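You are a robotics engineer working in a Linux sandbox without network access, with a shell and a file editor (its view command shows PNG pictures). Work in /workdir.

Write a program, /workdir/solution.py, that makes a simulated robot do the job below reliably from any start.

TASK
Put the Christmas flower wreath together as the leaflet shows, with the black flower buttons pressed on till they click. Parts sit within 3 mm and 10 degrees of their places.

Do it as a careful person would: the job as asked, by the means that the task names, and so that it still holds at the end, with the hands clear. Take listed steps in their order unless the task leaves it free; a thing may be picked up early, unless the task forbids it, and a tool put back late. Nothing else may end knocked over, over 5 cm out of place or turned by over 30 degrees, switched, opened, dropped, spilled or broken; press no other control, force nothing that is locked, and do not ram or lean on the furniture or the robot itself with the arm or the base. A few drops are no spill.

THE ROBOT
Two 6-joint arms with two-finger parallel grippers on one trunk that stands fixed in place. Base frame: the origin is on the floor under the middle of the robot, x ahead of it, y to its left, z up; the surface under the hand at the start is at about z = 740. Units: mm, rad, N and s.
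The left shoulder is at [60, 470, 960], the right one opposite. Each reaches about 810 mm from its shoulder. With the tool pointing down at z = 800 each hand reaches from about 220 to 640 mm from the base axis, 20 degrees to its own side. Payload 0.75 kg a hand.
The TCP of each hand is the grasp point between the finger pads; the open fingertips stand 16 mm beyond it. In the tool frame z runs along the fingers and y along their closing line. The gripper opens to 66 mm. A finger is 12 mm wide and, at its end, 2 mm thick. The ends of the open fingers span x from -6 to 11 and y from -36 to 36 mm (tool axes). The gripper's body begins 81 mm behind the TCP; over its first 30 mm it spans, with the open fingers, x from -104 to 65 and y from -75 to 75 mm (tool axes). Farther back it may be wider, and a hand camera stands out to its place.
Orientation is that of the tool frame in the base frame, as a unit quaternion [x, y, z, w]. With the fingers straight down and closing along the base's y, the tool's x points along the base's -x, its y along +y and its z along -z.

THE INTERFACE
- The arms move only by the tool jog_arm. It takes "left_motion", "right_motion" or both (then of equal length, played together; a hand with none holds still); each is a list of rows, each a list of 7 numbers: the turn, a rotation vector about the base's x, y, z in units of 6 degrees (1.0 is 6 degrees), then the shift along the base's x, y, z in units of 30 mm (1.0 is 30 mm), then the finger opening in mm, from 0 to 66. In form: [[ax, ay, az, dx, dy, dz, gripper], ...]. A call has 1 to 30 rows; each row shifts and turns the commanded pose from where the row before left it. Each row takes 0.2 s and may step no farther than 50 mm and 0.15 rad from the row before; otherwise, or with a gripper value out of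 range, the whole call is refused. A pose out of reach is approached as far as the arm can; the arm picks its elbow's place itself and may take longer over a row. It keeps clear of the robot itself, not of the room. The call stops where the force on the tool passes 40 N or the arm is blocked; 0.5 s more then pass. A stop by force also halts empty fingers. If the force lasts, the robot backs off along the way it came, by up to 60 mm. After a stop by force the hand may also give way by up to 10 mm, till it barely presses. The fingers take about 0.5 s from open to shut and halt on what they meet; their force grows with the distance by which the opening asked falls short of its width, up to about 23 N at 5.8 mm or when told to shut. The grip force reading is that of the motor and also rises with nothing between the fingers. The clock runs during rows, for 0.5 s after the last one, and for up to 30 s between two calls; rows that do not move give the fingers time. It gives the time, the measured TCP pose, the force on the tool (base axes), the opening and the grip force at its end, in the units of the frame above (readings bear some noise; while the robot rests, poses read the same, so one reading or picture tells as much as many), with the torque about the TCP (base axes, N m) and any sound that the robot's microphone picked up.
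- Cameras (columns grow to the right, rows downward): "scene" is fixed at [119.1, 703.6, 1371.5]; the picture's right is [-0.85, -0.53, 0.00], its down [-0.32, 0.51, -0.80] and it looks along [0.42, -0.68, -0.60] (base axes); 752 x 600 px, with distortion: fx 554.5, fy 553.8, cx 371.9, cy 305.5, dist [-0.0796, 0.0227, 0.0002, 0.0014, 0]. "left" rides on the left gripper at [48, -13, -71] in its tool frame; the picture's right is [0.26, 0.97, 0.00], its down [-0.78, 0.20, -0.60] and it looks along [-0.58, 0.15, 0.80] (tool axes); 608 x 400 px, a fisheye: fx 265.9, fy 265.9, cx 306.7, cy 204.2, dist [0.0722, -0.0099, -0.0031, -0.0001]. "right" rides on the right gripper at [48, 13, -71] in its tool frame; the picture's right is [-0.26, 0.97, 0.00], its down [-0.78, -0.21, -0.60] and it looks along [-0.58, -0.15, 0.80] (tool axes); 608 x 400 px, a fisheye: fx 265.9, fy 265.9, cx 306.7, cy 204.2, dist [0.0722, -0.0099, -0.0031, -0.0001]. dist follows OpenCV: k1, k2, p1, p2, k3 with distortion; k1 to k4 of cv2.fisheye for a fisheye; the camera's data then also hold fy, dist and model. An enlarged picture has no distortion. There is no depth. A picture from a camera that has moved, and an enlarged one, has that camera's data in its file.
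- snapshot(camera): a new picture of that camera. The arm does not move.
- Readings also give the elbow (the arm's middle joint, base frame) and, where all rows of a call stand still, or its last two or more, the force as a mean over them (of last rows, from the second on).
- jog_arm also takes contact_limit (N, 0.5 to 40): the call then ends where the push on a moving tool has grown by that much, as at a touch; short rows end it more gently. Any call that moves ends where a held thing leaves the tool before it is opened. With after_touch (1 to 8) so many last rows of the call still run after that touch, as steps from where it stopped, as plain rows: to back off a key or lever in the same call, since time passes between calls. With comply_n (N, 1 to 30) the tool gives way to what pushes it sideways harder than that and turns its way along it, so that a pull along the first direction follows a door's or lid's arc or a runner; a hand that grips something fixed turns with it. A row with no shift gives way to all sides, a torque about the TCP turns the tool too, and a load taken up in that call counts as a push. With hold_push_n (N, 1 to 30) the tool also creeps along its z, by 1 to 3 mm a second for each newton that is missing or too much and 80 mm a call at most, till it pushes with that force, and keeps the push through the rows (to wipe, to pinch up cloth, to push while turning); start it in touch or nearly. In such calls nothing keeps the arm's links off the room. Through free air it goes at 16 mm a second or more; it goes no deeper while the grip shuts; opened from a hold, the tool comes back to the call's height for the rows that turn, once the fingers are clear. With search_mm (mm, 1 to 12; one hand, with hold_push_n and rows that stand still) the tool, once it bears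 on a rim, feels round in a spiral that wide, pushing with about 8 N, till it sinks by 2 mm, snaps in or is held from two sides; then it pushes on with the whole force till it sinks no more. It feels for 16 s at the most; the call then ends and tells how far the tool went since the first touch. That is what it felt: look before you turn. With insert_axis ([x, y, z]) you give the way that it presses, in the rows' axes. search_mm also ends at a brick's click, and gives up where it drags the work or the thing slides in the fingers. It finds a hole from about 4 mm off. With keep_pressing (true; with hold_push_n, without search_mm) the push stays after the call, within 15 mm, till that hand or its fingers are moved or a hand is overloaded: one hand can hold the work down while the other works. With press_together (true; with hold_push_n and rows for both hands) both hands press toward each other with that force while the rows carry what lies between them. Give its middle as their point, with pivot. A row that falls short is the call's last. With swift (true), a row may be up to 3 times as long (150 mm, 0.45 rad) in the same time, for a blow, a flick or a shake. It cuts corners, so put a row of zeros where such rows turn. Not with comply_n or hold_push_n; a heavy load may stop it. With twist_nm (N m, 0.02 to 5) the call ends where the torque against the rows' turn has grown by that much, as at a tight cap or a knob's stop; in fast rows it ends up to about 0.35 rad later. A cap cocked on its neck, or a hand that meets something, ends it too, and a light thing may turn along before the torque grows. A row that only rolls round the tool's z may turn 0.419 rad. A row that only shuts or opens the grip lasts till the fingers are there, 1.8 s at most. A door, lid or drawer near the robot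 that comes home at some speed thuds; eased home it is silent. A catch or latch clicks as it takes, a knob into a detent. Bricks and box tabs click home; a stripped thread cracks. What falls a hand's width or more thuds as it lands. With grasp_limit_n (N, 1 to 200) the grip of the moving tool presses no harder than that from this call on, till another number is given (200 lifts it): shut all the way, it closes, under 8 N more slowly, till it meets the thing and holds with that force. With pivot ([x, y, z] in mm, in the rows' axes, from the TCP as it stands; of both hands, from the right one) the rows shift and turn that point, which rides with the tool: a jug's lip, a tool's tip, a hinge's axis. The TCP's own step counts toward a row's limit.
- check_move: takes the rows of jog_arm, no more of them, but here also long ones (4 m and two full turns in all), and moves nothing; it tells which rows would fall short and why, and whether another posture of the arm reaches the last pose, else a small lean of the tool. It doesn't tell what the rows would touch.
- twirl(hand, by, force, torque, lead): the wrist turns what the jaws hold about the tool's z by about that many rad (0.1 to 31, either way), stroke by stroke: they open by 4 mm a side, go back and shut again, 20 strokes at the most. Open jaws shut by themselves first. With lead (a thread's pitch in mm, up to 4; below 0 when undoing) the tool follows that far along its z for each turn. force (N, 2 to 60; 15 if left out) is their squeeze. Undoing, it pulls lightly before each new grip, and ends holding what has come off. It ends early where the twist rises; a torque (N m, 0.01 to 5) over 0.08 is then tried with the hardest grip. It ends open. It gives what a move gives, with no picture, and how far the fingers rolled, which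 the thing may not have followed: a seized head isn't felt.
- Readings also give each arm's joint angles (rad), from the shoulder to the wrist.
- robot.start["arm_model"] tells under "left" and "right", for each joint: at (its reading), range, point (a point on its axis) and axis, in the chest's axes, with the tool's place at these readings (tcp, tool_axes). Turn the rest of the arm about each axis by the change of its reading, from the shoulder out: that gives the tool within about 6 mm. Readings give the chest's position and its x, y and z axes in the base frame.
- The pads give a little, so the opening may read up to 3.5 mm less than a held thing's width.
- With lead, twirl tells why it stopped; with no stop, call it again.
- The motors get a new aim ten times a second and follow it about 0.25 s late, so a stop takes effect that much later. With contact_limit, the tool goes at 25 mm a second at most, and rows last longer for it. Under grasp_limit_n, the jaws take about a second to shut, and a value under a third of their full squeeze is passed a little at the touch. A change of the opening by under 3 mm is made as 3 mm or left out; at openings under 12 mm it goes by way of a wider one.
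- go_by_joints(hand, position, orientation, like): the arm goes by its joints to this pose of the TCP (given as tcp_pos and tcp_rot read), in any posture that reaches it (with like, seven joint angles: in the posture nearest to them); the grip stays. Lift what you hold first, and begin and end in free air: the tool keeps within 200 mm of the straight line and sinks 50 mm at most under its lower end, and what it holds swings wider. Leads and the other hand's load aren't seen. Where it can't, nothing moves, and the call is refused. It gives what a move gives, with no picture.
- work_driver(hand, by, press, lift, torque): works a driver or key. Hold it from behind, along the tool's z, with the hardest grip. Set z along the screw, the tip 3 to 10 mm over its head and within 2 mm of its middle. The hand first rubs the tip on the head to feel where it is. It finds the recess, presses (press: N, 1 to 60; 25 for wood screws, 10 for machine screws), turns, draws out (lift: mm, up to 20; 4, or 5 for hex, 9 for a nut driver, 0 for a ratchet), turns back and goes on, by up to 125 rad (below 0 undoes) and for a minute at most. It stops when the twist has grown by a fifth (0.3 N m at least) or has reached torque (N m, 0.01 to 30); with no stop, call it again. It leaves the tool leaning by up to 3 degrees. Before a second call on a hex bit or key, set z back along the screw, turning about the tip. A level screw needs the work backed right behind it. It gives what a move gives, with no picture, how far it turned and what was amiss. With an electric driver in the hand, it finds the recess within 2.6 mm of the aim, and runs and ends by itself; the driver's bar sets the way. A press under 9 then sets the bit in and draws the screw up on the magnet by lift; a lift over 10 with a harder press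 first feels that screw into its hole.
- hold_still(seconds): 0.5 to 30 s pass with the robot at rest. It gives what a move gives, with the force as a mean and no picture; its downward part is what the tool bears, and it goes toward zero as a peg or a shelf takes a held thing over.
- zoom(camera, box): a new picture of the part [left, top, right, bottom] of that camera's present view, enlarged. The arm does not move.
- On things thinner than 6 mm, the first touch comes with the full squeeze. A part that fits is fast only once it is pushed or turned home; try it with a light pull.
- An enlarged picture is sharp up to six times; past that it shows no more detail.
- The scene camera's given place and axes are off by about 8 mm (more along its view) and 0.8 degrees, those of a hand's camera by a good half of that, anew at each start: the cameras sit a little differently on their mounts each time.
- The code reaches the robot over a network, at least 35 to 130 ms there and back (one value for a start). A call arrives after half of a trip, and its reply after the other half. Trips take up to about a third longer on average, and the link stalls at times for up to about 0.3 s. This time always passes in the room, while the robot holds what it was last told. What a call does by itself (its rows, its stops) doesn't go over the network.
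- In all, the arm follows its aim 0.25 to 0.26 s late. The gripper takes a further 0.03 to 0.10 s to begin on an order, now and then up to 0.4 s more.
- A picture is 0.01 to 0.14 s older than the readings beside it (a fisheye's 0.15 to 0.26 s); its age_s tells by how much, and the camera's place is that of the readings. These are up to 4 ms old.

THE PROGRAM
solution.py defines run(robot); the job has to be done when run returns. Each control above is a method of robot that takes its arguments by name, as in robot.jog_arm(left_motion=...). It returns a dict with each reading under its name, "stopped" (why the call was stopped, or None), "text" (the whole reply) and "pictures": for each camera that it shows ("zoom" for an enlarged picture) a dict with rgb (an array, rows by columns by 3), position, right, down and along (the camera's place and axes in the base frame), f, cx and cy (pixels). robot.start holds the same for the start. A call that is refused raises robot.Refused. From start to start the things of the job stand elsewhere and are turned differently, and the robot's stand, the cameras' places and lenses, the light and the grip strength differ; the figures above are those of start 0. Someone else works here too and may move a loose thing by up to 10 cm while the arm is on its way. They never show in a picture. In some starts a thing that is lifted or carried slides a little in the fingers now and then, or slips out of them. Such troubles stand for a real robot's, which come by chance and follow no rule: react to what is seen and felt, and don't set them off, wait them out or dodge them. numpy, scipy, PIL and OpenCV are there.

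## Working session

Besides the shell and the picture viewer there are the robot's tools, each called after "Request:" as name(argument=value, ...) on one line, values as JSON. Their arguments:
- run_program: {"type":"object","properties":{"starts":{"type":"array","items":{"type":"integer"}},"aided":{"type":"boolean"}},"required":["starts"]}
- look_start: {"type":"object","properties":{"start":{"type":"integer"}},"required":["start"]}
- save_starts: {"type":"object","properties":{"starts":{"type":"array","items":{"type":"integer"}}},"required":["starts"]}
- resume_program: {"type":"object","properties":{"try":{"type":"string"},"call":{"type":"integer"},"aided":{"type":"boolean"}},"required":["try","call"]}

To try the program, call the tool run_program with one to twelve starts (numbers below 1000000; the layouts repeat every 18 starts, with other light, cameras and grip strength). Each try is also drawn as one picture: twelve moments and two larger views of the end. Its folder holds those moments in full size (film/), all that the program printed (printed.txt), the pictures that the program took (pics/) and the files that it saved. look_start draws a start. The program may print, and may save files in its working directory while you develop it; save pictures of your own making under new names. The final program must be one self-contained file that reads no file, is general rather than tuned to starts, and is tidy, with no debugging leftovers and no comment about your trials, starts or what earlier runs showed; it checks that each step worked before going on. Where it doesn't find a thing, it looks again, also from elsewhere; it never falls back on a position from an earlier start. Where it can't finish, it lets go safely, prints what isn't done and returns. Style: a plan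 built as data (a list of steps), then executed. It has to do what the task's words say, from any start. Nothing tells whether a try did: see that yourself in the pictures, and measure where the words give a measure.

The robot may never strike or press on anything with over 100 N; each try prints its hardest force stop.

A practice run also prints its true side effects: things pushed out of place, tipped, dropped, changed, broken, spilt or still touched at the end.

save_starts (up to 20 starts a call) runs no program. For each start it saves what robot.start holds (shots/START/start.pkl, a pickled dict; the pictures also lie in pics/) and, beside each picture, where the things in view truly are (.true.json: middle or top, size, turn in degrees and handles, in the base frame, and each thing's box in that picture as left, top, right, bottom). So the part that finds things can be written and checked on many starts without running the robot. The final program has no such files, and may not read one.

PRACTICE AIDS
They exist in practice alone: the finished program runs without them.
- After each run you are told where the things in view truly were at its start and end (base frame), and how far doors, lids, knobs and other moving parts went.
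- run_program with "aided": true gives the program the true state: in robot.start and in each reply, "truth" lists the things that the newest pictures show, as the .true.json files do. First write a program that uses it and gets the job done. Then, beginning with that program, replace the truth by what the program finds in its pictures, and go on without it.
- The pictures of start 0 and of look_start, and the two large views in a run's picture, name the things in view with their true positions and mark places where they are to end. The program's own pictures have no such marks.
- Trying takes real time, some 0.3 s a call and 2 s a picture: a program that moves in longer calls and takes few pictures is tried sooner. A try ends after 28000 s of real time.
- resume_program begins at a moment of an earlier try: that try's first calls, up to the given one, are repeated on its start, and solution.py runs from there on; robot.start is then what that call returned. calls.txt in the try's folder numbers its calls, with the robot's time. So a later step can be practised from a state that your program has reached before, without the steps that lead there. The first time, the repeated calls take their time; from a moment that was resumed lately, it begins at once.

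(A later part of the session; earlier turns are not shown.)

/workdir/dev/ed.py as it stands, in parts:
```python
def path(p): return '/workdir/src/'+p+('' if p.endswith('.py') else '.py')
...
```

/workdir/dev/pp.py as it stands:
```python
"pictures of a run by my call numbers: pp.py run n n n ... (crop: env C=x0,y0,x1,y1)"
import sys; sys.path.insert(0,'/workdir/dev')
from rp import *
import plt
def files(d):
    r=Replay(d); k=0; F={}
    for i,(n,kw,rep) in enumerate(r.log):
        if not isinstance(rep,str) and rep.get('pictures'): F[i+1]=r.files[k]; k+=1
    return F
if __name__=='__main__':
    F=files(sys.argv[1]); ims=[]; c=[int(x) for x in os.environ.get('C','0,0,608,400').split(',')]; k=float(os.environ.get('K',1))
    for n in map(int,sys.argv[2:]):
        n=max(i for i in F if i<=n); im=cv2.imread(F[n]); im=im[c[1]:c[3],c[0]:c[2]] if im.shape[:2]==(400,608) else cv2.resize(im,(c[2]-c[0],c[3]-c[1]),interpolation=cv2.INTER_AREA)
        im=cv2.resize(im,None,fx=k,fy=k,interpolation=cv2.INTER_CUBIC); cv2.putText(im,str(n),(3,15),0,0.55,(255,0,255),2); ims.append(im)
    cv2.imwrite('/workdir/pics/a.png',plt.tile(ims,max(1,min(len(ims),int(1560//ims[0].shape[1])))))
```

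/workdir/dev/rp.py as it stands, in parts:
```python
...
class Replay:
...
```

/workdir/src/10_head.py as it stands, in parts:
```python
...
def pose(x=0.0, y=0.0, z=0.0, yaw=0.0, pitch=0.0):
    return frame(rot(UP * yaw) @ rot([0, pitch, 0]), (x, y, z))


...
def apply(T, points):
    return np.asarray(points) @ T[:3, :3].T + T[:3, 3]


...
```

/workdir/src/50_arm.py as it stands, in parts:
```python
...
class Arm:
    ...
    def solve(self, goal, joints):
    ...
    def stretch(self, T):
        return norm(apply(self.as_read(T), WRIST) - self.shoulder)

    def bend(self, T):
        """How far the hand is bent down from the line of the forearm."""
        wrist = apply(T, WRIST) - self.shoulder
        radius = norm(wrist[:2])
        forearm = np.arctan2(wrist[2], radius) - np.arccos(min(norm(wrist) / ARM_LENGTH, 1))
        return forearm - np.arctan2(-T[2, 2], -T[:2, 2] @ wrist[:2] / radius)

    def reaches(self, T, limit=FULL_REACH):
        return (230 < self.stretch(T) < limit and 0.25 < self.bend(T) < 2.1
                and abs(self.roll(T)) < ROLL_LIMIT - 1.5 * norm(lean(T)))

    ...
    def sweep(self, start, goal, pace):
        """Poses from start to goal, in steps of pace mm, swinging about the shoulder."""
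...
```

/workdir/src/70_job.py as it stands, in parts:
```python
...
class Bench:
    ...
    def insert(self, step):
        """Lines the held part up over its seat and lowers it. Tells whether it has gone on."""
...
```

```bash
cd /workdir; cp dev/solution_032.py solution.py; cat src/30_vision.py src/40_find.py
```

```text
# ---------------------------------------------------------------- pictures and fitting

def sample(image, uv):
    return cv2.remap(image, np.ascontiguousarray(uv, np.float32), None, cv2.INTER_LINEAR,
                     borderMode=cv2.BORDER_REPLICATE)


class View:
    """A picture with its camera's pose T and a mask of the pixels that show the room."""

    def __init__(self, picture, T):
        self.rgb = np.asarray(picture["rgb"])
        self.f, self.centre = picture["f"], np.array([picture["cx"], picture["cy"]])
        self.fisheye = np.array(picture["dist"]) if picture.get("model") == "fisheye" else None
        self.T = T
        self.mask = np.ones(self.rgb.shape[:2], np.uint8)
        if self.fisheye is not None:
            rows, columns = np.indices(self.mask.shape)
            self.mask[np.hypot(columns - self.centre[0], rows - self.centre[1]) > 300] = 0
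        self.slopes = {}

    def project(self, points):
        c = (points - self.T[:3, 3]) @ self.T[:3, :3]
        if self.fisheye is None:
            return self.centre + self.f * c[..., :2] / np.maximum(c[..., 2:], 0.5)
        r = np.hypot(c[..., 0], c[..., 1]) + 1e-9
        angle = np.arctan2(r, c[..., 2])
        bent = angle * np.polyval(np.r_[self.fisheye[::-1], 1], np.minimum(angle, 1.4) ** 2)
        return self.centre + c[..., :2] * (self.f * bent / r)[..., None]

    def shows(self, uv):
        height, width = self.mask.shape
        u, v = np.round(uv[..., 0]).astype(int), np.round(uv[..., 1]).astype(int)
        inside = (u > 2) & (u < width - 3) & (v > 2) & (v < height - 3)
        return inside & (self.mask[v * inside, u * inside] > 0)

    def without(self, bodies, T):
        """The same view with convex bodies at the pose T masked out."""
        view = copy.copy(self)
        view.mask = self.mask.copy()
        for body in bodies:
            hull = cv2.convexHull(np.int32(self.project(apply(T, body))))
            cv2.fillConvexPoly(view.mask, hull, 0)
            cv2.polylines(view.mask, [hull], True, 0, 7)
        return view

    def gradient(self, blur):
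        if blur not in self.slopes:
            image = cv2.GaussianBlur(np.float32(self.rgb), (0, 0), blur)
            self.slopes[blur] = [cv2.Sobel(image, -1, dx, 1 - dx, scale=blur * 0.31) for dx in (1, 0)]
        return self.slopes[blur]

    def from_above(self, points):
        """Colours and visibility of a grid of points."""
        uv = self.project(points)
        return np.float32(sample(self.rgb, uv)), self.shows(uv)

    def colour(self, points):
        colours, seen = self.from_above(points[None])
        return np.median(colours[seen], 0) if seen.sum() > 2 else np.full(3, np.nan)


def grid(centre, half, z, step):
    ticks = np.arange(-half, half + step / 2, step)
    x, y = np.meshgrid(centre[0] + ticks, centre[1] + ticks)
    return np.dstack([x, y, np.full_like(x, z)])


def match(view, model, T, slack):
    """Seeks each model edge along its normal, about slack mm to either side.

    Gives for each point: where it is, the offset found and its change with the point's place
    (both in units of the slack), the confidence in that edge, and the model's weight.
    """
    rows = model(apply(inv(T), view.T[:3, 3]))
    rows = rows[(rows[:, 12] > 0) & view.shows(view.project(apply(T, rows[:, :3])))]
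    if len(rows) < 3:
        return np.zeros((0, 9))
    points, shade = apply(T, rows[:, :3]), rows[:, 9:12]
    uv = view.project(points)
    change = np.stack([(view.project(points + 0.05 * e) - uv) / 0.05 for e in np.eye(3)], 2)
    tangent, outward = (np.einsum("nij,nj->ni", change, rows[:, k:k + 3] @ T[:3, :3].T) for k in (3, 6))
    tangent /= norm(tangent, axis=1)[:, None] + 1e-9
    normal = tangent[:, ::-1] * [1, -1]
    normal *= np.sign((outward * normal).sum(1))[:, None]

    width = max(slack * view.f / np.median(norm(points - view.T[:3, 3], axis=1)), 1.0)
    blur = 0.8 if width < 2.5 and view.f < 500 else 1.5 if width < 8 else 3.0
    reach = np.ceil(4.4 * width / blur) + 1
    steps = np.arange(-reach, reach + 1) * blur / 2
    probes = uv[:, None] + normal[:, None] * steps[:, None]
    gx, gy = (sample(g, probes) for g in view.gradient(blur))

    def contrast(direction):
        g = gx * direction[:, None, :1] + gy * direction[:, None, 1:]
        return np.where(shade.any(1)[:, None], -(g * shade[:, None]).sum(2), norm(g, axis=2))

    across = contrast(normal)
    strength = np.maximum(across - 1.2 * abs(contrast(tangent)), 0)[:, 1:-1]
    strength *= (across[:, 1:-1] >= across[:, :-2]) & (across[:, 1:-1] > across[:, 2:])
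    strength *= view.shows(probes[:, 1:-1])
    best = (strength / (strength + 15) * np.exp(-0.3 * (steps[1:-1] / width) ** 2)).argmax(1)
    each = np.arange(len(rows))
    a, b, c = (across[each, best + k] for k in range(3))
    found = steps[best + 1] + blur / 2 * np.clip((a - c) / 2 / np.minimum(a - 2 * b + c, -1e-6), -0.5, 0.5)
    confidence = strength[each, best] ** 2 / (strength[each, best] ** 2 + 8 ** 2)
    return np.c_[points, found / width, np.einsum("ni,nij->nj", normal, change) / width,
                 confidence, rows[:, 12]]


@dataclass
class Fit:
    T: np.ndarray
    quality: float = 0.0    # share of the visible model edges that were found
    support: float = 0.0    # their number
    doubt: tuple = (np.inf,) * 6


def best(fits):
    return max(fits, key=lambda found: found.quality)


FINE, SHARP = (1.2, 0.7, 0.4, 0.3, 0.3), (0.2, 0.15, 0.15)      # slacks in mm, round by round


def fit(model, guess, view, slacks, prior):
    """Fits a model's pose; prior holds how far each shift and turn may be off the guess."""
    T, stiffness = guess, np.diag(1 / np.square(prior, dtype=float))
    for slack in slacks:
        m = match(view, model, T, slack)
        if not len(m):
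            return Fit(T)
        J = np.c_[m[:, 4:7], np.cross(m[:, :3] - T[:3, 3], m[:, 4:7])]
        error, trust = m[:, 3], m[:, 7] * m[:, 8]
        pull, step = stiffness @ offset(T, guess), np.zeros(6)
        for scale in (1.5, 1, 0.7, 0.5, 0.5):
            weight = trust / (1 + ((error - J @ step) / scale) ** 2) ** 2
            information = J.T @ (J * weight[:, None]) + stiffness
            step = np.linalg.solve(information, J.T @ (weight * error) - pull)
        T = moved(T, step)
    support = trust[abs(error - J @ step) < 1].sum()
    return Fit(T, support / m[:, 8].sum(), support, np.sqrt(np.diag(np.linalg.inv(information))))


# ---------------------------------------------------------------- finding things

def outline_cue(view, model, points, yaws, blur):
    """For each point of a level grid: how well a flat model fits there, and at which yaw."""
    image, seen = view.from_above(points)
    step = points[0, 1, 0] - points[0, 0, 0]
    image = cv2.GaussianBlur(image, (0, 0), 0.8)
    slope = (cv2.Sobel(image, -1, 1, 0) + 1j * cv2.Sobel(image, -1, 0, 1)) / 8
    field = (slope ** 2).sum(2) / ((abs(slope) ** 2).sum(2) + 5 ** 2) * ndimage.binary_erosion(seen, iterations=2)
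    field = [cv2.GaussianBlur(np.float32(part), (0, 0), blur) for part in (field.real, field.imag)]
    rows = model(UP * 350)
    rows = rows[rows[:, 12] > 0]
    half = int(norm(rows[:, :2], axis=1).max() / step) + 2
    scores = []
    for yaw in yaws:
        place = (rows[:, 0] + 1j * rows[:, 1]) * np.exp(1j * yaw) / step + half * (1 + 1j)
        template = np.zeros((2 * half + 1,) * 2, complex)
        np.add.at(template, (np.round(place.imag).astype(int), np.round(place.real).astype(int)),
                  ((rows[:, 6] + 1j * rows[:, 7]) * np.exp(1j * yaw)) ** 2 / len(rows))
        scores.append(sum(cv2.filter2D(f, -1, np.float32(t), borderType=cv2.BORDER_CONSTANT)
                          for f, t in zip(field, (template.real, template.imag))))
    return np.max(scores, 0), np.asarray(yaws)[np.argmax(scores, 0)]


def flat_cue(kind, view, points):
    yaws = np.arange(0, 2 * pi / kind.symmetry - 0.01, radians(7.5))
    return outline_cue(view, kind.edges, points + UP * (kind.height - 2), yaws, 0.8)


def dark_cue(kind, view, points):
    """Dark spots of a button's size on a light ground."""
    image, seen = view.from_above(points + UP * 7)
    light, step = image.max(2) * seen + 200.0 * ~seen, points[0, 1, 0] - points[0, 0, 0]
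    spot = cv2.GaussianBlur(light, (0, 0), 3.5 / step)
    size = int(15 / step) * 2 + 1
    ground = cv2.morphologyEx(spot, cv2.MORPH_CLOSE, cv2.getStructuringElement(cv2.MORPH_ELLIPSE, (size, size)))
    return (1 - spot / (ground + 10)) * 0.6 - 0.1, np.zeros_like(light)


def redness(colour):
    return (colour[..., 0] - colour[..., 1]) / (colour[..., 0] + colour[..., 1] + 10)


def red_cue(kind, view, points):
    """Places where an upright post would be red from foot to top."""
    layers = [view.from_above(points + UP * z) for z in np.linspace(12, CANDLE_TOP, 6)]
    red = np.mean([np.clip(redness(image) * 10 - 1.7, 0, 1) * seen for image, seen in layers], 0)
    score = cv2.GaussianBlur(red, (0, 0), 6 / (points[0, 1, 0] - points[0, 0, 0]))
    return score - 0.2, np.zeros_like(score)


def peaks(score, spacing, least, count):
    top = np.argwhere((score == ndimage.maximum_filter(score, int(spacing))) & (score > least))
    return sorted(map(tuple, top), key=lambda at: -score[at])[:count]


def petal_colour(view, T):
    spots = repeated(5, [(21.5, 2, 0, 0), (19, 5, 0, 0), (18.5, 3, 0, 0)])
    red, green, blue = view.colour(apply(T, np.c_[spots[:, :2], np.full(len(spots), 8)]))
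    if green > red and blue > red:
        return "teal"
    warmth = (green - blue) / (red - blue + 1e-6)
    note('colour',red,green,blue,warmth)  #DEV
    return "pink" if warmth < 0.1 else "orange" if warmth < 0.54 else "yellow"


@dataclass(frozen=True, eq=False)
class Kind:
    name: str
    edges: Callable
    cue: Callable
    least: float            # quality of fit that tells it from other things
    symmetry: int           # 0: round
    discs: tuple            # its shape from above: x and radius of each disc
    height: float
    rests: tuple            # heights of its underside where it may lie, the usual one first
    grips: tuple            # upright poses of the hand on it
    width: float            # between the fingers
    slants: tuple = (0,)    # degrees by which the hand may lean back to reach it
    bore: float = 0         # radius of a hole that the camera can look through
    hover: float = 40       # how far above it the fingertips wait for a close look
    tips: tuple = ()        # pitches of the hand, in degrees, to take it lying and to leave it standing

    @property
    def radius(self):
        return max(x + r for x, r in self.discs)

    def posts(self, T):
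        levels = [self.height] if T[2, 2] > 0.95 else np.linspace(0, self.height, 8)
        return [(*p[:2], r + 0.5, p[2] + r * norm(T[:2, 2]))
                for x, r in self.discs for p in apply(T, [(x, 0, z) for z in levels])]

    def middle(self, T):
        return apply(T, UP * self.height / 2)

    def bodies(self):
        if self.bore:
            hoop = lathe([(self.bore, 0), (self.bore, self.height), (self.radius, 2), (self.radius, 7)])
            return [np.roll(hoop.reshape(4, -1, 3), k, 1)[:, :4].reshape(-1, 3) for k in range(0, 48, 3)]
        return [lathe([(r, 0), (r, self.height)]) + (x, 0, 0) for x, r in self.discs]

    def tilted(self, T, turn):
        """A pose turned about the part's middle."""
        return pose(*self.middle(T)) @ frame(rot(turn) @ T[:3, :3], 0) @ pose(z=-self.height / 2)

    def settled(self, T, within=0.1):
        """A pose set right where the part nearly stands, lies or stands on its head."""
        tilt = norm(lean(T)) + 1e-9
        error = wrap(tilt, pi / 2)
        return self.tilted(T, -lean(T) * error / tilt) if abs(error) < within else T

    def turns(self):
        count = self.symmetry or 24
        return [pose(yaw=2 * pi * k / count) for k in range(count)]


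LEAF = Kind("leaf pair", leaf_edges, flat_cue, 0.38, 2, ((-24, 14.5), (0, 11), (24, 14.5)), 8, (STAND, TABLE + 2),
            (pose(z=2),), 21)
FLOWER = Kind("flower", flower_edges, flat_cue, 0.38, 5, ((0, 25),), 8, (STAND, TABLE + 2),
              (pose(1.85, 0, 2, pi / 2), pose(1.85, 0, 2, -pi / 2)), 46.3, (0, 10))
BUTTON = Kind("button", button_edges, dark_cue, 0.4, 0, ((0, 8.5),), 15, (BOARD - 2,),
              (pose(z=4.2),), 16, tips=((-33, 30), (30, -35), (-22, 33), (22, -40)))
COLLAR = Kind("collar", collar_edges, flat_cue, 0.35, 6, ((0, 29.5),), 10, (STAND, TABLE + 2),
              (pose(z=2),), 49, (0, 15), bore=15)
CANDLE = Kind("candle", candle_edges, red_cue, 0.36, 0, ((0, 10.5),), 93, (BOARD,),
              (pose(z=48),), 21, (22, 32), hover=22, tips=((-42, 48), (33, -57)))


@dataclass(eq=False)
class Part:
    kind: Kind
    T: np.ndarray
    colour: str = None
    side: str = None        # the arm whose camera gave its pose


def is_black(view, T):
    """Tells a button from a cup's hollow, a shadow or a print: it is grey, on a lighter ground."""
    body = view.colour(apply(T, lathe([(5, 7)])))
    ground = view.colour(apply(T, lathe([(15, 7)])))
    return np.ptp(body) < 10 + 0.15 * body.max() and body.max() < 0.5 * ground.max()


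def find_parts(view, kind, centre, half, z, count, tilt=0.02):
    """The parts of a kind that a view shows around a place, tilted by about so much at most."""
    step = max(0.8, 1.1 * norm(np.r_[centre[:2], z] - view.T[:3, 3]) / 266)
    points = grid(centre, half + kind.radius, z, step)
    score, yaws = kind.cue(kind, view, points)
    model, slack, least = (button_outline, 1.3, 0.5) if kind is BUTTON else (kind.edges, 0.5, kind.least)
    parts = []
    for at in peaks(score, 20 / step, 0.13, count):
        found = fit(model, pose(*points[at], yaws[at]), view, (3 * step, 2 * step, step, step, slack),
                    (8, 8, 8, tilt, tilt, 0.2))
        if found.quality > least and found.support > 25 and (kind is not BUTTON or is_black(view, found.T)):
            parts.append(Part(kind, found.T, petal_colour(view, found.T) if kind is FLOWER else None))
            note('found',kind.name,parts[-1].colour,ps(found.T),found.quality)  #DEV
    return parts


def fallen_candles(view, centre, half):
    """The candles that a view shows lying around a place."""
    points = grid(centre, half + 50, BOARD + CANDLE_RADIUS, 1.5)
    image, seen = view.from_above(points)
    labels, count = ndimage.label(ndimage.binary_opening(seen & (redness(image) > 0.22), iterations=3))
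    parts = []
    for patch in (points[labels == k + 1] for k in range(count)):
        if not 350 < len(patch) < 1300:
            continue
        axis = np.linalg.svd(patch - patch.mean(0), full_matrices=False)[2][0]
        guesses = [pose(*patch.mean(0), np.arctan2(axis[1], axis[0]) + turn, pi / 2) @ pose(z=-37) for turn in (0, pi)]
        found = best(refit(CANDLE, T, view, 10, True, 0.15) for T in guesses)
        note('fallen',len(patch),ps(found.T),found.quality)  #DEV
        if found.quality > 0.5 and found.support > 40:
            parts.append(Part(CANDLE, found.T))
    return parts


def refit(kind, guess, view, doubt, whole=False, tilt=0.03):
    """Fits a part near a guess whose place is known to about doubt mm."""
    model = whole_candle_edges if whole and kind is CANDLE else kind.edges
    slacks = tuple(s for s in (4, 2.5, 1.5) if s < doubt) + FINE + (SHARP if view.fisheye is None else ())
    return fit(model, guess, view, slacks, (doubt,) * 3 + (tilt, tilt, 0.12))


def refit_or(kind, guess, others, view, doubt, whole=False):
    """Fits a part near a guess or, where that fits poorly, near the best of some others."""
    found = refit(kind, guess, view, doubt, whole)
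    if found.quality > 0.6:
        return found
    other = best(refit(kind, T, view, 5, whole, 0.1) for T in others)
    note('slid?',found.quality,other.quality)  #DEV
    return other if other.quality > found.quality + 0.08 else found


def button_pose(view, middle):
    """Fits a button in an enlarged view, whether it stands, lies or stands on its head."""
    sight = (middle - view.T[:3, 3]) / (middle[2] - view.T[2, 3])
    places = [middle + sight * (z - middle[2]) for z in TABLE + np.arange(2, 27, 6)]
    ways = [(0, 0), (0, pi)] + [(yaw, pi / 2) for yaw in np.arange(12) * pi / 6]
    prior = 3, 3, 4, 0.025, 0.025, 0.3
    rough = [fit(button_edges, pose(*place, *way) @ pose(z=-7.5), view, slacks, prior)
             for place in places for way in ways for slacks in ((1.6, 1, 0.6, 0.4), (3, 2, 1.2, 0.7, 0.4))]
    fits = [fit(button_edges, f.T, view, (0.6, 0.4, 0.3) + SHARP, prior)
            for f in sorted(rough, key=lambda f: -f.quality)[:12]]
    note('ways',np.array([[f.quality,f.T[2,2]] for f in fits]).T.ravel())  #DEV
    return best(fits)


class Wreath:
    """The ring's pose, with x towards the bow, and the steps whose parts sit on it."""

    def __init__(self):
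        self.T, self.done = None, []

    def posts(self, T=np.eye(4)):
        posts = [(*apply(T, np.r_[xy, 0])[:2], radius, T[2, 3] + top)
                 for places, radius, top in ((CUPS, 14, CUP_HEIGHT), (PEGS, 4, PEG_HEIGHT)) for xy in places]
        return posts + [post for step in self.done for post in step.kind.posts(T @ step.seat)]

    def bodies(self):
        return [lathe([(RING_OUTER + 1, -14), (RING_OUTER + 1, 0)]), BOW] + [
            lathe([(r, 0), (r, top)]) + (x, y, 0) for x, y, r, top in self.posts()]

    def marks(self, eye):
        """The edges that tell how the ring is turned."""
        rows = [behind(np.vstack([cup_edges(eye)] + [peg_edges(peg, eye) for peg in PEGS]), eye, self.posts()[8:])]
        candles = [post for post in self.posts() if post[3] > 50]
        for seat in (step.seat[:3, 3] for step in self.done if step.kind is BUTTON):
            rows.append(behind(button_outline(eye - seat)[::2] + np.r_[seat, np.zeros(10)], eye, candles))
        return np.vstack(rows)

    def edges(self, eye):
        return np.r_[behind(band_edges(eye), eye, self.posts()), self.marks(eye)]

    def agreement(self, view, T, slack):
        m = match(view, self.marks, T, slack)
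        return (m[:, 7] * m[:, 8] * np.exp(-m[:, 3] ** 2)).sum(), m[:, 8].sum()

    def turned_to_fit(self, view, T, degrees):
        turn = max(radians(degrees), key=lambda a: self.agreement(view, T @ pose(yaw=a), 1.2)[0])
        return fit(self.edges, T @ pose(yaw=turn), view, FINE, (3, 3, 3, 0.02, 0.02, 0.03))

    def is_sound(self, view, found, excused=0):
        agreed, expected = self.agreement(view, found.T, 0.5)
        note('ring',ps(found.T),'q',found.quality,round(found.support),'marks',round(agreed),round(expected),found.doubt*np.array([1,1,1,97,97,97]))  #DEV
        return found.quality > 0.45 and found.support > 50 and agreed > 0.25 * expected - excused

    def track(self, view, doubt):
        """Fits the ring near its last pose, known to about doubt mm; None where it is not there."""
        if doubt < 2:
            found = fit(self.edges, self.T, view, FINE, (doubt, doubt, doubt, 0.01, 0.01, doubt / 100))
            return found if self.is_sound(view, found, 8) else self.track(view, 6)
        band = fit(band_edges, self.T, view, (8, 5, 3, 2, 1.2, 0.8), (doubt,) * 3 + (0.03, 0.03, 1e-3))
        found = self.turned_to_fit(view, band.T, np.arange(-12, 12.1, 0.75))
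        return found if self.is_sound(view, found, -3) else None

    def search(self, view, centre, half):
        """Seeks the ring around a place; its turn is found only to within quarter turns."""
        points = grid(centre, half + RING_OUTER, RING_TOP, 3.0)
        score, _ = outline_cue(view, band_edges, points, [0.0], 1.5)
        bands = [fit(band_edges, pose(*points[at]), view, (10, 7, 5, 3, 2, 1.2, 0.8),
                     (20, 20, 15, 0.08, 0.08, 1e-3)) for at in peaks(score, 12, 0.02, 3)]
        if not bands:
            return None
        near = 0 if self.T is None else np.degrees(heading(self.T))
        found = self.turned_to_fit(view, max(bands, key=lambda f: f.support).T, near + np.arange(-45, 45))
        return found if self.is_sound(view, found) else None


def bow_turn(view, T):
    """The turn that takes the x axis of a ring's pose to its bow; None where that is not seen."""
    spots = np.array([(r, y, -4.0) for r in (130, 135, 140) for y in (-22, -15, 15, 22)])
    red = np.nan_to_num([redness(view.colour(apply(T @ pose(yaw=k * pi / 2), spots))) for k in range(4)])
    return pose(yaw=red.argmax() * pi / 2) if (red > 0.22).sum() == 1 else None


class Leaflet:
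    """The leaflet on its stand: in the way of the hands, and full of pictures of the parts."""

    HALF, HEIGHT, LEAN = 222, 311, radians(30)
    RINGS = [(160, 199), (53, 193), (-53, 193), (-160, 193), (160, 58), (53, 53), (-53, 70), (-160, 71)]

    def __init__(self, views):
        ellipse = unit(np.arange(8) * pi / 4) * (38, 29)
        pattern = np.r_[ellipse, 0.35 * ellipse[::2], 1.75 * ellipse[1::2]]
        spots = (np.array(self.RINGS)[:, None] + pattern).reshape(-1, 2)
        self.spots = apply(pose(z=TABLE, pitch=self.LEAN), np.c_[np.zeros(len(spots)), spots])
        self.paper = np.tile(np.repeat([-1.0, 1.0], 8), len(self.RINGS))
        best = np.array([720, 0, 0.0])
        for steps, counts in (((12, 12, 0.08), (17, 27, 3)), ((3, 3, 0.02), (4, 4, 4))):
            ticks = np.meshgrid(*[np.arange(-n, n + 1) * step for step, n in zip(steps, counts)])
            guesses = best + np.stack(ticks, -1).reshape(-1, 3)
            scores = self.likeness(views, guesses)
            best, self.score = guesses[scores.argmax()], scores.max()
        self.T = pose(best[0], best[1], TABLE, best[2])
        note('leaflet',best,self.score)  #DEV

    def likeness(self, views, guesses):
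        """For rows of x, y and yaw: how much lighter the paper shows than the printed rings."""
        xy = (self.spots[:, :2] @ (1, 1j)) * np.exp(1j * guesses[:, 2:]) + (guesses[:, :2] @ (1, 1j))[:, None]
        points = np.dstack([xy.real, xy.imag, np.broadcast_to(self.spots[:, 2], xy.shape)])
        total, count = 0, 0
        for view in views:
            image, seen = view.from_above(points)
            light = np.log(image[..., 2] + 25).reshape(len(guesses), -1, 16)
            seen = seen.reshape(light.shape)
            mean = (light * seen).sum(2, keepdims=True) / (seen.sum(2, keepdims=True) + 1e-9)
            total += (np.tanh(8 * (light - mean)) * seen).reshape(len(guesses), -1) @ self.paper
            count += seen.sum((1, 2))
        return total / (count + 60)

    def bodies(self):
        top = self.HEIGHT * unit(pi / 2 - self.LEAN)
        return [np.array([(k * top[0], y, k * top[1]) for k in np.linspace(0, 1, 8)
                          for y in np.linspace(-self.HALF - 8, self.HALF + 8, 8)])]

    def posts(self):
        return [(*apply(self.T, (x + 18, y, 0))[:2], 20, TABLE + (x + 10) / np.tan(self.LEAN))
                for x in range(0, 160, 20) for y in np.linspace(14 - self.HALF, self.HALF - 14, 18)]


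def clutter(view, points):
    """Which points of a grid on the table a view shows, and at which of them it shows an edge."""
    image, seen = view.from_above(points)
    image = np.log(cv2.GaussianBlur(image, (0, 0), 0.7) + 25)
    edge = norm(np.hypot(cv2.Sobel(image, -1, 1, 0), cv2.Sobel(image, -1, 0, 1)), axis=2) / 8
    ray = points - view.T[:3, 3]
    seen = ndimage.binary_erosion(seen, iterations=2) & (norm(ray[..., :2], axis=2) < -1.4 * ray[..., 2])
    return seen, seen & (edge > 0.055)
```

```bash
cd /workdir; for s in 104 108 111 117 120 131 137 139 140 142 143; do echo "== $s: $(tail -1 runs/032_start$s/notes.txt)  $(grep -c 'set down' runs/032_start$s/notes.txt) set downs"; grep -E "TROUBLE|STOP|REFUSED" runs/032_start$s/notes.txt | cut -c1-150; done; cat dev/tail.py dev/build.sh dev/stage.sh; cat dev/t5.py dev/t6.py dev/rp.py | head -150
```

```text
== 104: [917 1351] cpu 73.06  1 set downs
== 108: [963 1378] cpu 73.34  1 set downs
== 111: [902 1317] cpu 73.40  0 set downs
[114 174] TROUBLE the ring cannot be brought within reach
== 117: [1051 1554] cpu 79.23  3 set downs
== 120: [1156 1645] cpu 94.53  2 set downs
[70 102] TROUBLE the ring has been moved
== 131: [1045 1557] cpu 76.69  0 set downs
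== 137: [905 1343] cpu 70.60  0 set downs
== 139: [974 1507] cpu 67.06  3 set downs
[74 108] STOP jog_arm None ['left hand out of reach, approached as far as the arm can']
[76 109] STOP jog_arm None ['left hand out of reach, approached as far as the arm can']
[90 128] STOP jog_arm None ['left hand out of reach, approached as far as the arm can']
== 140: [933 1397] cpu 75.75  1 set downs
== 142: [992 1480] cpu 73.45  0 set downs
== 143: [842 1240] cpu 62.48  0 set downs


# ================= development only
import pickle, time, traceback
class Recorder:
    def __init__(s, robot):
        s.r=robot; s.start=robot.start; s.Refused=robot.Refused; s.log=[]; s.n=0
        s.first=s.strip(robot.start)
    def strip(s, reply):
        r=dict(reply)
        if r.get('pictures'): r['pictures']={k:{a:b for a,b in p.items() if a!='rgb'} for k,p in r['pictures'].items()}
        return r
    def __getattr__(s, name):
        def call(**k):
            s.n+=1
            try: reply=getattr(s.r,name)(**k)
            except s.Refused as e:
                s.log.append((name,k,str(e))); note('REFUSED',name,e); raise
            s.log.append((name,k,s.strip(reply))); s.t=reply.get('time_s',s.__dict__.get('t',0))
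            if reply.get('stopped') or any('out of reach' in a for a in reply): note('STOP',name,reply['stopped'],[a for a in reply if 'reach' in a])
            return reply
        return call
REC=None; NOTES=[]
def note(*a):
    s=' '.join(np.array2string(x,precision=2,suppress_small=True,max_line_width=200) if isinstance(x,np.ndarray) else '%.2f'%x if isinstance(x,float) else str(x) for x in a)
    s='[%d %.0f] '%(REC.n,REC.__dict__.get('t',0))+s if REC else s
    NOTES.append(s)
    if ECHO: print(s)
ECHO=False
def ps(T): return np.r_[T[:3,3],np.degrees(np.r_[lean(T)[:2],heading(T)])]
_run=run
def run(robot):
    global REC
    REC=Recorder(robot); t0=time.process_time()
    try: _run(REC)
    except Exception:
        note(traceback.format_exc()); print(traceback.format_exc()[-600:])
    finally:
        note('cpu',time.process_time()-t0)
        if not ECHO:
            pickle.dump((REC.first,REC.log),open('log.pkl','wb')); open('notes.txt','w').write('\n'.join(NOTES)+'\n')
def dev_floor(floor,T):
    im=np.dstack([np.where(floor.seen,255,150)]*3).astype(np.uint8); im[floor.distance==0]=(0,0,200); im[floor.edges]=0
    cv2.circle(im,(180,180),61,(0,160,0)); cv2.imwrite(('/workdir/pics/' if ECHO else '')+'floor%03d.png'%REC.n,im[::-1])
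#!/bin/bash
# build.sh [experiment]  -> solution.py with dev tail ; build.sh final -> clean
cd /workdir
if [ "$1" = final ]; then cat src/*.py | grep -v '#DEV' > solution.py; else cat src/*.py ${1:+dev/$1.py} dev/tail.py > solution.py; fi
python3 -m py_compile solution.py && wc -l solution.py
#!/bin/bash
# stage.sh a b : build with PLAN[a:b], earlier stages taken as done
cd /workdir
cat > dev/x3.py <<EOF
_done=[s for st in PLAN[:$1] for s in st]; PLAN=PLAN[$1:$2]
def _init(self): self.T,self.done=None,list(_done)
Wreath.__init__=_init
$3
EOF
dev/build.sh x3
import sys; sys.path.insert(0,'/workdir/dev')
from rp import *
np.set_printoptions(suppress=True,precision=2,linewidth=170)
import plt,solution as S
from solution import *
def state(d,upto,side='left',cal=None):
    "arm and views by call number (no level correction)"
    r=Replay(d); arms={s:Arm(r,s) for s in('left','right')}; V={}
    while r.i<min(len(r.log),upto):
        n,k,rep=r.log[r.i]
        if n in('snapshot','zoom'):
            a=arms[k['camera']]
            if a.lens is None: a.grip=lambda o:None; a.calibrate()
            else:
                p=getattr(r,n)()['pictures']; p=p.get('zoom') or p[k['camera']]
                V[r.i]=(a.pose,a.gap,View(p,a.pose@a.mount).without(finger_bodies(a.gap),a.pose))
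        else:
            r.i+=1
            if not isinstance(rep,str):
                for a in arms.values(): a.take(rep)
    return arms,V
def unpack(x):
    v=View.__new__(View); v.__dict__.update(x); v.rgb=cv2.imdecode(x['rgb'],1); v.mask=cv2.imdecode(x['mask'],0); v.slopes={}; return v
def harvest(key,pat='*'):
    import pickle
    return [o for f in sorted(glob.glob(f'/workdir/dev/h_{pat}.pkl')) for o in pickle.load(open(f,'rb'))[key]]
import sys; sys.path.insert(0,'/workdir/dev')
from rp import *
import plt, importlib.util
np.set_printoptions(suppress=True,precision=2,linewidth=170)
def old(d):
    sp=importlib.util.spec_from_file_location('old',f'/workdir/runs/{d}/solution.py'); m=importlib.util.module_from_spec(sp); sys.modules['old']=m; sp.loader.exec_module(m); m.dev_floor=lambda *a:None; return m
def play(S,d,stop):
    S.REC=S.Recorder(Replay(d,stop))
    try: S._run(S.REC)
    except End: pass
"replay helpers"
import pickle,cv2,numpy as np,glob,sys,os
sys.path[:0]=['/workdir','/workdir/dev']
class End(BaseException): pass
class Refused(Exception): pass
def load(d):
    first,log=pickle.load(open(f'/workdir/runs/{d}/log.pkl','rb')); return first,log
def pic(f,meta):
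    p=dict(meta); p['rgb']=cv2.imread(f)[:,:,::-1].copy(); return p
class Replay:
    Refused=Refused
    def __init__(s,d,stop=None,base=0):
        s.d=d; s.start,s.log=load(d); s.i=0; s.stop=stop or len(s.log); s.k=0
        n=sum(len(r.get('pictures') or ()) for _,_,r in s.log if not isinstance(r,str))
        s.files=sorted(glob.glob(f'/workdir/runs/{d}/pics/*.png'),key=lambda f:int(os.path.basename(f).split('_')[0]))[-n:]
    def __getattr__(s,name):
        def call(**k):
            if s.i>=s.stop: raise End()
            n,kk,r=s.log[s.i]; s.i+=1
            if n!=name: print('DIVERGED at',s.i,n,name); raise End()
            if isinstance(r,str): raise Refused(r)
            r=dict(r)
            if r.get('pictures'): r['pictures']={c:pic(s.files[s.k],m) for c,m in r['pictures'].items()}; s.k+=1
            return r
        return call
def draw(S,v,model,T,im=None,k=1,col=(255,0,255)):
    if im is None: im=cv2.resize(v.rgb[:,:,::-1],None,fx=k,fy=k,interpolation=cv2.INTER_CUBIC)
    E=model(S.apply(S.inv(T),v.T[:3,3])); uv=v.project(S.apply(T,E[:,:3])); ok=(E[:,12]>0)&v.shows(uv)
    for u in (uv[ok]+.5)*k-.5: cv2.circle(im,(int(u[0]*16),int(u[1]*16)),11,col,-1,cv2.LINE_AA,4)
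    return im
```

```bash
cd /workdir; grep -nE "plan|STEP|TROUBLE|blind|twist" runs/032_start111/notes.txt | head -30 | cut -c1-160; echo; sed -n '/^\[66 /,/^\[95 /p' runs/032_start139/notes.txt | grep -vE "found|colour" | cut -c1-160 | head -50; python3 dev/pp.py 032_start115 243 276 290 296
```

```text
43:[44 62] STEP leaf pair None [ -97.5    0.     0.     0.     0.  -130. ] 539.71
77:[73 111] STEP leaf pair None [  0.   97.5   0.    0.    0.  140. ] 552.41
110:[111 170] twist 0.00 -1.15 [0.43 0.67 0.33 0.28]
111:[111 170] blind [327.94  17.13]
113:[114 174] plan inf 0 7 24 inf None 0
114:[114 174] TROUBLE the ring cannot be brought within reach
146:[140 208] twist -1.15 -0.19 [0.34 0.51 0.35 0.53]
147:[140 208] blind [319.88  16.99]
149:[143 212] plan -31.14 0 7 2655 -27.37 left [-106.19   23.72   -1.83]
164:[161 238] plan -39.37 1 7 501 -34.98 left [ 2.27 -7.67 -0.52]
174:[174 257] plan -40.50 2 7 0 inf None 0
175:[174 257] STEP leaf pair None [ -0.  -97.5   0.    0.    0.  -40. ] 412.36
200:[196 290] STEP leaf pair None [97.5  0.   0.   0.   0.  50. ] 525.53
241:[229 341] STEP flower yellow [ -0.  -97.5   8.    0.    0.  -90. ] 412.12
273:[255 381] STEP flower teal [-97.5   0.    8.    0.    0.  180. ] 511.66
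296:[275 409] STEP flower pink [97.5  0.   8.   0.   0.   0. ] 525.79
325:[308 455] twist -1.34 0.11 [0.62 0.47 0.51 0.11]
326:[308 455] blind [173.29  47.76]
328:[311 460] plan -19.25 0 7 1834 -15.18 left [-0.    0.    1.57]
341:[327 482] plan -22.25 1 7 0 inf None 0
342:[327 482] STEP flower orange [ 0.  97.5  8.   0.   0.  90. ] 508.63
376:[354 524] STEP button None [-97.5   0.   16.    0.    0.  180. ] 408.23
412:[390 573] STEP button None [ 0.  97.5 16.   0.   0.  90. ] 507.36
440:[418 611] STEP button None [ -0.  -97.5  16.    0.    0.  -90. ] 521.23
475:[462 670] twist -1.23 0.05 [0.12 0.23 0.2  0.14]
476:[462 670] blind [209.05  66.17]
478:[465 674] plan -19.25 0 7 2077 -15.23 left [0.   0.   1.57]
491:[481 697] plan -22.25 1 7 0 inf None 0
492:[481 697] STEP button None [97.5  0.  16.   0.   0.   0. ] 509.80
541:[540 785] twist 0.00 -1.56 [1.37 1.39 1.27 0.19]

[66 99] land [-1.04  1.46 -1.65  5.15  6.51  3.51] [0. 0. 0. 0. 0. 0.]
[67 100] band gap 51.30
[68 102] slid [ 414.8   -46.68  753.8     0.28   -0.28 -162.65] [ 412.66  -49.51 -162.34] 51.00
[69 102] ring [ 411.36  -47.13  754.25   -0.1     0.08 -164.58] q 0.74 183 marks 48 96 [0.08 0.07 0.08 0.13 0.11 0.11]
[70 105] slid [ 386.79  -37.07  754.32    0.02    0.15 -140.03] [ 384.97  -36.8  -139.84] 50.80
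[71 105] ring [ 386.5   -37.55  754.17    0.07    0.21 -140.68] q 0.73 183 marks 51 96 [0.07 0.08 0.08 0.14 0.08 0.11]
[72 107] slid [ 359.13  -22.63  754.01    0.4     0.02 -117.28] [ 357.29  -24.1  -117.34] 50.70
[73 107] ring [ 358.97  -23.29  753.95    0.24    0.26 -118.09] q 0.73 184 marks 50 96 [0.06 0.09 0.08 0.15 0.09 0.12]
[74 108] STOP jog_arm None ['left hand out of reach, approached as far as the arm can']
[74 108] slid [ 358.66  -23.78  753.8    -0.07    0.09 -117.85] [329.6  -11.39 -94.84] 50.70
[75 108] ring [ 358.68  -23.72  753.87    0.22    0.31 -117.82] q 0.74 184 marks 50 96 [0.06 0.09 0.08 0.15 0.09 0.12]
[76 109] STOP jog_arm None ['left hand out of reach, approached as far as the arm can']
[76 109] slid [ 358.58  -23.82  753.87    0.      0.   -117.82] [329.6  -11.39 -94.84] 50.70
[77 109] ring [ 358.58  -23.8   753.9     0.21    0.29 -117.81] q 0.73 182 marks 50 96 [0.06 0.09 0.08 0.15 0.09 0.12]
[80 113] ring [ 358.6   -23.27  753.73    0.22    0.22 -117.46] q 0.74 295 marks 104 184 [0.07 0.09 0.09 0.14 0.1  0.1 ]
[80 113] plan -47.12 2 7 135 -43.84 left [ -9.96 -50.25   1.05]
[83 118] ring [ 353.5   -21.32  756.24   -0.64    0.48 -117.84] q 0.77 350 marks 121 212 [0.08 0.06 0.09 0.1  0.15 0.1 ]
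[84 121] land [ 1.5   0.51  2.48  0.63 -1.04 -1.74] [-0.42  0.58 -0.66  2.06  2.6   1.4 ]
[85 122] band gap 51.30
[86 124] slid [341.75  -8.54 753.9    0.28   0.   -98.07] [340.52 -10.18 -97.84] 51.20
[87 124] ring [339.11  -9.26 754.08  -0.29   0.14 -99.89] q 0.77 205 marks 48 96 [0.09 0.06 0.08 0.11 0.14 0.13]
[88 126] slid [329.75   0.59 753.97   0.23   0.09 -78.12] [327.26   0.58 -77.84] 50.70
[89 126] ring [328.74   0.21 753.99  -0.27   0.32 -79.64] q 0.73 200 marks 43 96 [0.09 0.06 0.08 0.12 0.11 0.12]
[90 128] STOP jog_arm None ['left hand out of reach, approached as far as the arm can']
[90 128] slid [315.5   10.12 753.7    0.46   0.28 -63.42] [314.    11.34 -57.84] 50.70
[91 128] ring [315.35  10.04 753.73  -0.14   0.39 -63.69] q 0.71 193 marks 41 97 [0.08 0.07 0.08 0.14 0.1  0.12]
[94 132] ring [316.95  10.61 754.26  -0.07  -0.04 -63.17] q 0.77 369 marks 123 206 [0.07 0.07 0.09 0.14 0.12 0.1 ]
[94 132] plan -53.91 3 4.60 0 inf None 0
[94 132] STEP leaf pair None [ -97.5    0.     0.     0.     0.  -130. ] 428.82
[94 132] pose cost 0.95 None
[97 138] see [314.69 377.5  758.67  -0.66   0.28 170.47] 0.75 [0.33 0.11 0.73 0.02 0.01 0.  ]
[97 138] pose cost 0.87 None
[98 141] land [  1.37   0.39   0.92   0.22 -10.83   4.4 ] [0.18 0.79 0.33 2.31 2.19 0.71]
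[99 143] land [ 0.93 -0.97  0.47 -1.05  1.48 -1.14] [ 0.73  0.94  0.7   2.4  -2.14  2.47]
[100 146] land [ 0.74 -0.76  1.57 -2.98  0.96 -1.14] [ 1.11  0.55  0.89  1.98 -1.55  2.01]
[101 146] at grip [-0.65  0.03 -0.72] [-0.37  0.27 -0.42] 0.79
[102 147] gap 19.60
[106 154] held [ -0.73   0.09  -2.23   0.44   0.19 175.14] 0.68 gap 19.60
[106 154] ring [312.6   11.7  753.99  -0.21   0.57 -63.26] q 0.78 237 marks 81 142 [0.08 0.14 0.15 0.16 0.21 0.15]
[107 156] land [ 0.01 -0.62  0.63  0.84 -1.36  1.22] [ 1.4   0.25  1.52  0.79 -1.17  1.56]
[108 159] land [ 0.52 -0.37  1.11  3.01 -5.12 -2.9 ] [ 1.41  0.    1.77  1.13 -1.71  2.04]
[109 162] land [-1.14  0.68 -1.16  0.28  1.41  1.31] [ 1.61 -0.15  2.21  2.33 -3.76  0.88]
[110 164] land [-0.83 -0.19 -0.76  0.28  1.41  1.31] [ 1.16  0.12  1.74  2.44 -3.2   1.41]
[111 167] land [ 0.87  0.57  0.33 -3.06 -3.52 -0.81] [ 0.83  0.05  1.44  2.56 -2.64  1.93]
[112 167] held [ -0.7    0.11  -2.22   0.26   0.23 175.28] 0.78 gap 19.60
[112 167] ring [312.46  12.03 753.69   0.03   0.26 -63.5 ] q 0.80 181 marks 65 102 [0.1  0.13 0.13 0.12 0.22 0.14]
[112 167] misfit [ 1.27 -0.59 28.84] [-0.51 -0.04  0.35]
[113 170] land [ 0.1   0.32  0.41  1.3  -4.27 -2.4 ] [ 1.17  0.27  1.57  1.33 -4.04  1.61]
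[114 170] held [ -0.69   0.09  -2.24   0.36   0.22 175.24] 0.79 gap 19.60
[114 170] ring [313.06  12.   754.15  -0.01   0.12 -63.51] q 0.81 192 marks 75 114 [0.1  0.13 0.12 0.12 0.21 0.14]
```

View /workdir/pics/a.png

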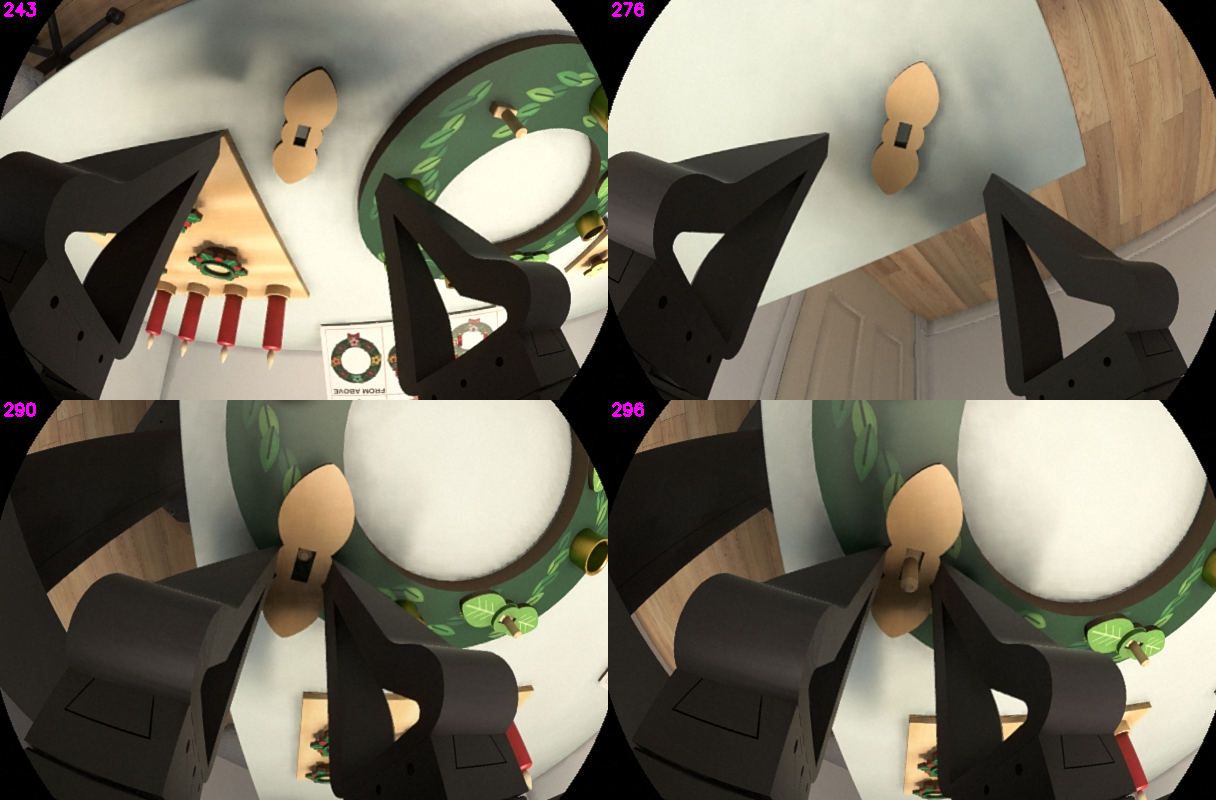

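```bash
cd /workdir; python3 - <<'E'
import sys; sys.path.insert(0,'/workdir/dev')
from t5 import *
r=Replay('032_start115'); m=r.start['arm_model']['left']
print(m['range'],m['at'],m['axis'],m['point'],sep='\n')
a=Arm(r,'left'); print(a.shoulder)
def wrist(a,T):
    w=apply(T,WRIST)-a.shoulder
    slope=np.arctan2(w[2],norm(w[:2]))-np.arccos(min(norm(w)/ARM_LENGTH,1))
    forearm=pose(yaw=np.arctan2(w[1],w[0]),pitch=-slope-pi/2)
    R=(inv(forearm)@T)[:3,:3]
    sw,b,ro=Rotation.from_matrix(R).as_euler('ZYZ')
    return np.array([sw,b,ro])
for yaw,p in [(0,0),(0,20),(0,-20),(60,0),(90,30),(90,-40),(90,-80),(-90,-80),(60,-80),(120,-80),(45,-80),(150,30),(135,-80)]:
    T=pose(430,520,800,radians(yaw),radians(p))
    j=a.solve(pose(430,520,800),a.joints)
    for s in a.sweep(pose(430,520,800),T,20): j=a.solve(s,j)
    print(yaw,p,np.degrees(j),np.degrees(wrist(a,T)),round(np.degrees(a.bend(T))),round(a.stretch(T)),a.reaches(T))
E
grep -n "bend\|\.roll(\|ROLL_LIMIT" src/*.py; cat dev/harvest.py; ls dev
```

```text
[[-3.05433, 3.05433], [-1.81514, 1.22173], [0.0, 0.0], [0.03491, 3.10669], [-3.05433, 3.05433], [-1.8326, 2.19911], [-3.05433, 3.05433]]
[0.95068, 0.50527, 0.0, 1.0198, -0.00035, 1.62944, 0.94981]
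[[0.0, 0.0, -1.0], [0.8138, 0.5812, 0.0], [0.0, 0.0, 0.0], [0.8138, 0.5812, 0.0], [-0.5806, 0.8129, -0.0457], [0.8138, 0.5812, 0.0004], [0.0072, -0.0109, 0.9999]]
[[60.0, 470.0, -48.0], [60.0, 470.0, 0.0], [60.0, 470.0, 0.0], [174.7, 309.4, 233.7], [290.8, 146.8, 242.8], [348.9, 65.5, 247.4], [348.1, 66.7, 142.6]]
[ 60.2 470.  959.9]
0 0 [ -7.61  20.11 113.1   -0.    46.83  -7.65] [-0.   47.5  -7.61] 47 382 True
0 20 [-6.37 32.37 94.57 -2.27 73.   -5.37] [-2.27 73.48 -5.34] 73 453 True
0 -20 [ -9.46  11.93 130.19  10.22  18.44 -18.65] [  9.77  19.35 -18.12] 19 308 True
60 0 [ -8.25  19.87 113.52   0.06  46.63  51.67] [ 0.   47.33 51.76] 47 380 True
90 30 [-23.63  27.77 107.48  31.39  61.73  47.03] [31.16 62.27 47.47] 58 404 True
90 -40 [ 12.97  27.   113.65 -46.32  59.9  134.39] [-46.05  60.45 133.87] 51 380 True
90 -80 [ 23.61  49.58 103.35 -64.48  91.37 155.31] [-64.49  91.7  154.82] 94 421 False
-90 -80 [ -35.27   54.41   90.04   54.95  100.87 -151.14] [  55.01  101.2  -150.72] 109 468 False
60 -80 [ 26.79  43.11 127.84 -91.57  79.57 170.77] [-91.36  79.61 169.9 ] -7 318 False
120 -80 [ 15.66  59.51  77.34 -47.39 110.74 149.21] [-47.51 111.07 148.95] 120 508 False
45 -80 [  24.35   42.26  138.55 -110.78   80.23  180.72] [-110.53   79.89  179.71] -63 269 False
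150 30 [-21.21  13.97 133.21  62.23  26.17  73.24] [60.28 26.67 75.43] 14 294 False
135 -80 [ 10.86  65.05  64.37 -40.26 121.24 149.49] [-40.41 121.54 149.28] 129 542 False
src/40_find.py:100:            return [np.roll(hoop.reshape(4, -1, 3), k, 1)[:, :4].reshape(-1, 3) for k in range(0, 48, 3)]
src/50_arm.py:8:ROLL_LIMIT = radians(155)
src/50_arm.py:102:    def bend(self, T):
src/50_arm.py:110:        return (230 < self.stretch(T) < limit and 0.25 < self.bend(T) < 2.1
src/50_arm.py:111:                and abs(self.roll(T)) < ROLL_LIMIT - 1.5 * norm(lean(T)))
src/50_arm.py:131:                         self.roll(T), lean(T)]
src/60_slide.py:75:        nearby = np.min([np.roll(cost, way, axis) for axis in range(3) for way in (1, -1)], 0)
src/60_slide.py:96:        possible = ((abs(hand) < FULL_REACH - 12) & (abs(roll) < ROLL_LIMIT - 0.1)).all(1) & (finger > 4).all(1)
src/70_job.py:318:        turning = abs(arm.roll(T)) + 6 * norm(lean(T)) + 2 * norm(offset(T, now)[3:]) * (apart(T, now) < 60)
src/70_job.py:319:        stretching = max(0, arm.stretch(T) - 545) / 12 + 8 * max(0, 0.6 - arm.bend(T))
"harvest.py run: replays a run, keeps button views and ring views"
import sys; sys.path.insert(0,'/workdir/dev')
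from t6 import *
import pickle,zlib
d=sys.argv[1]; S=old(d); out={'pose':[],'refit':[],'ring':[]}
def pack(v):
    x=dict(v.__dict__); x['slopes']={}; x['rgb']=cv2.imencode('.png',v.rgb)[1]; x['mask']=cv2.imencode('.png',v.mask)[1]; x['T']=v.T.copy(); return x
bp,rf,nr=S.button_pose,S.refit,S.Bench.note_ring
def f(view,middle):
    r=bp(view,middle); out['pose'].append((d,S.REC.n,pack(view),middle,r.T,r.quality)); return r
def g(kind,guess,views,doubt,*a,**k):
    r=rf(kind,guess,views,doubt,*a,**k)
    if kind is S.BUTTON and doubt<5: out['refit'].append((d,S.REC.n,pack(views[0]),guess,r.T,r.quality,doubt))
    return r
steps=[s for st in S.PLAN for s in st]
def h(self,found,view):
    nr(self,found,view)
    if not self.held and self.arm.pose[2,3]>830: out['ring'].append((d,S.REC.n,pack(view),self.wreath.T.copy(),[steps.index(s) for s in self.wreath.done]))
S.button_pose,S.refit,S.Bench.note_ring=f,g,h
play(S,d,None)
pickle.dump(out,open(f'/workdir/dev/h_{d}.pkl','wb'))
ba.py
build.sh
buttons.pkl
e1.py
e2.py
e3.py
e4.py
e5.py
ed.py
fing.py
fitlib.py
fl.py
h_030_start108.pkl
h_030_start109.pkl
h_030_start110.pkl
h_030_start111.pkl
h_030_start112.pkl
h_030_start114.pkl
h_030_start115.pkl
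h_030_start116.pkl
h_030_start117.pkl
h_030_start118.pkl
h_030_start120.pkl
h_030_start123.pkl
h_031_start120.pkl
harvest.py
kin.py
kp.py
n.sh
parts.py
plt.py
pp.py
ringm.py
rp.py
sheet.py
solution_032.py
src_029
src_030
stage.sh
stands0.txt
t1.py
t10.py
t11.py
t12.py
t2.py
t3.py
t4.py
t5.py
t6.py
t7.py
t8.py
t9.py
tail.py
v1.py
v10.py
v11.py
v12.py
v13.py
v2.py
v3.py
v4.py
v5.py
v6.py
v7.py
v8.py
v9.py
x1.py
x2.py
x3.py
x4.py
xlib.py
zz.py
```

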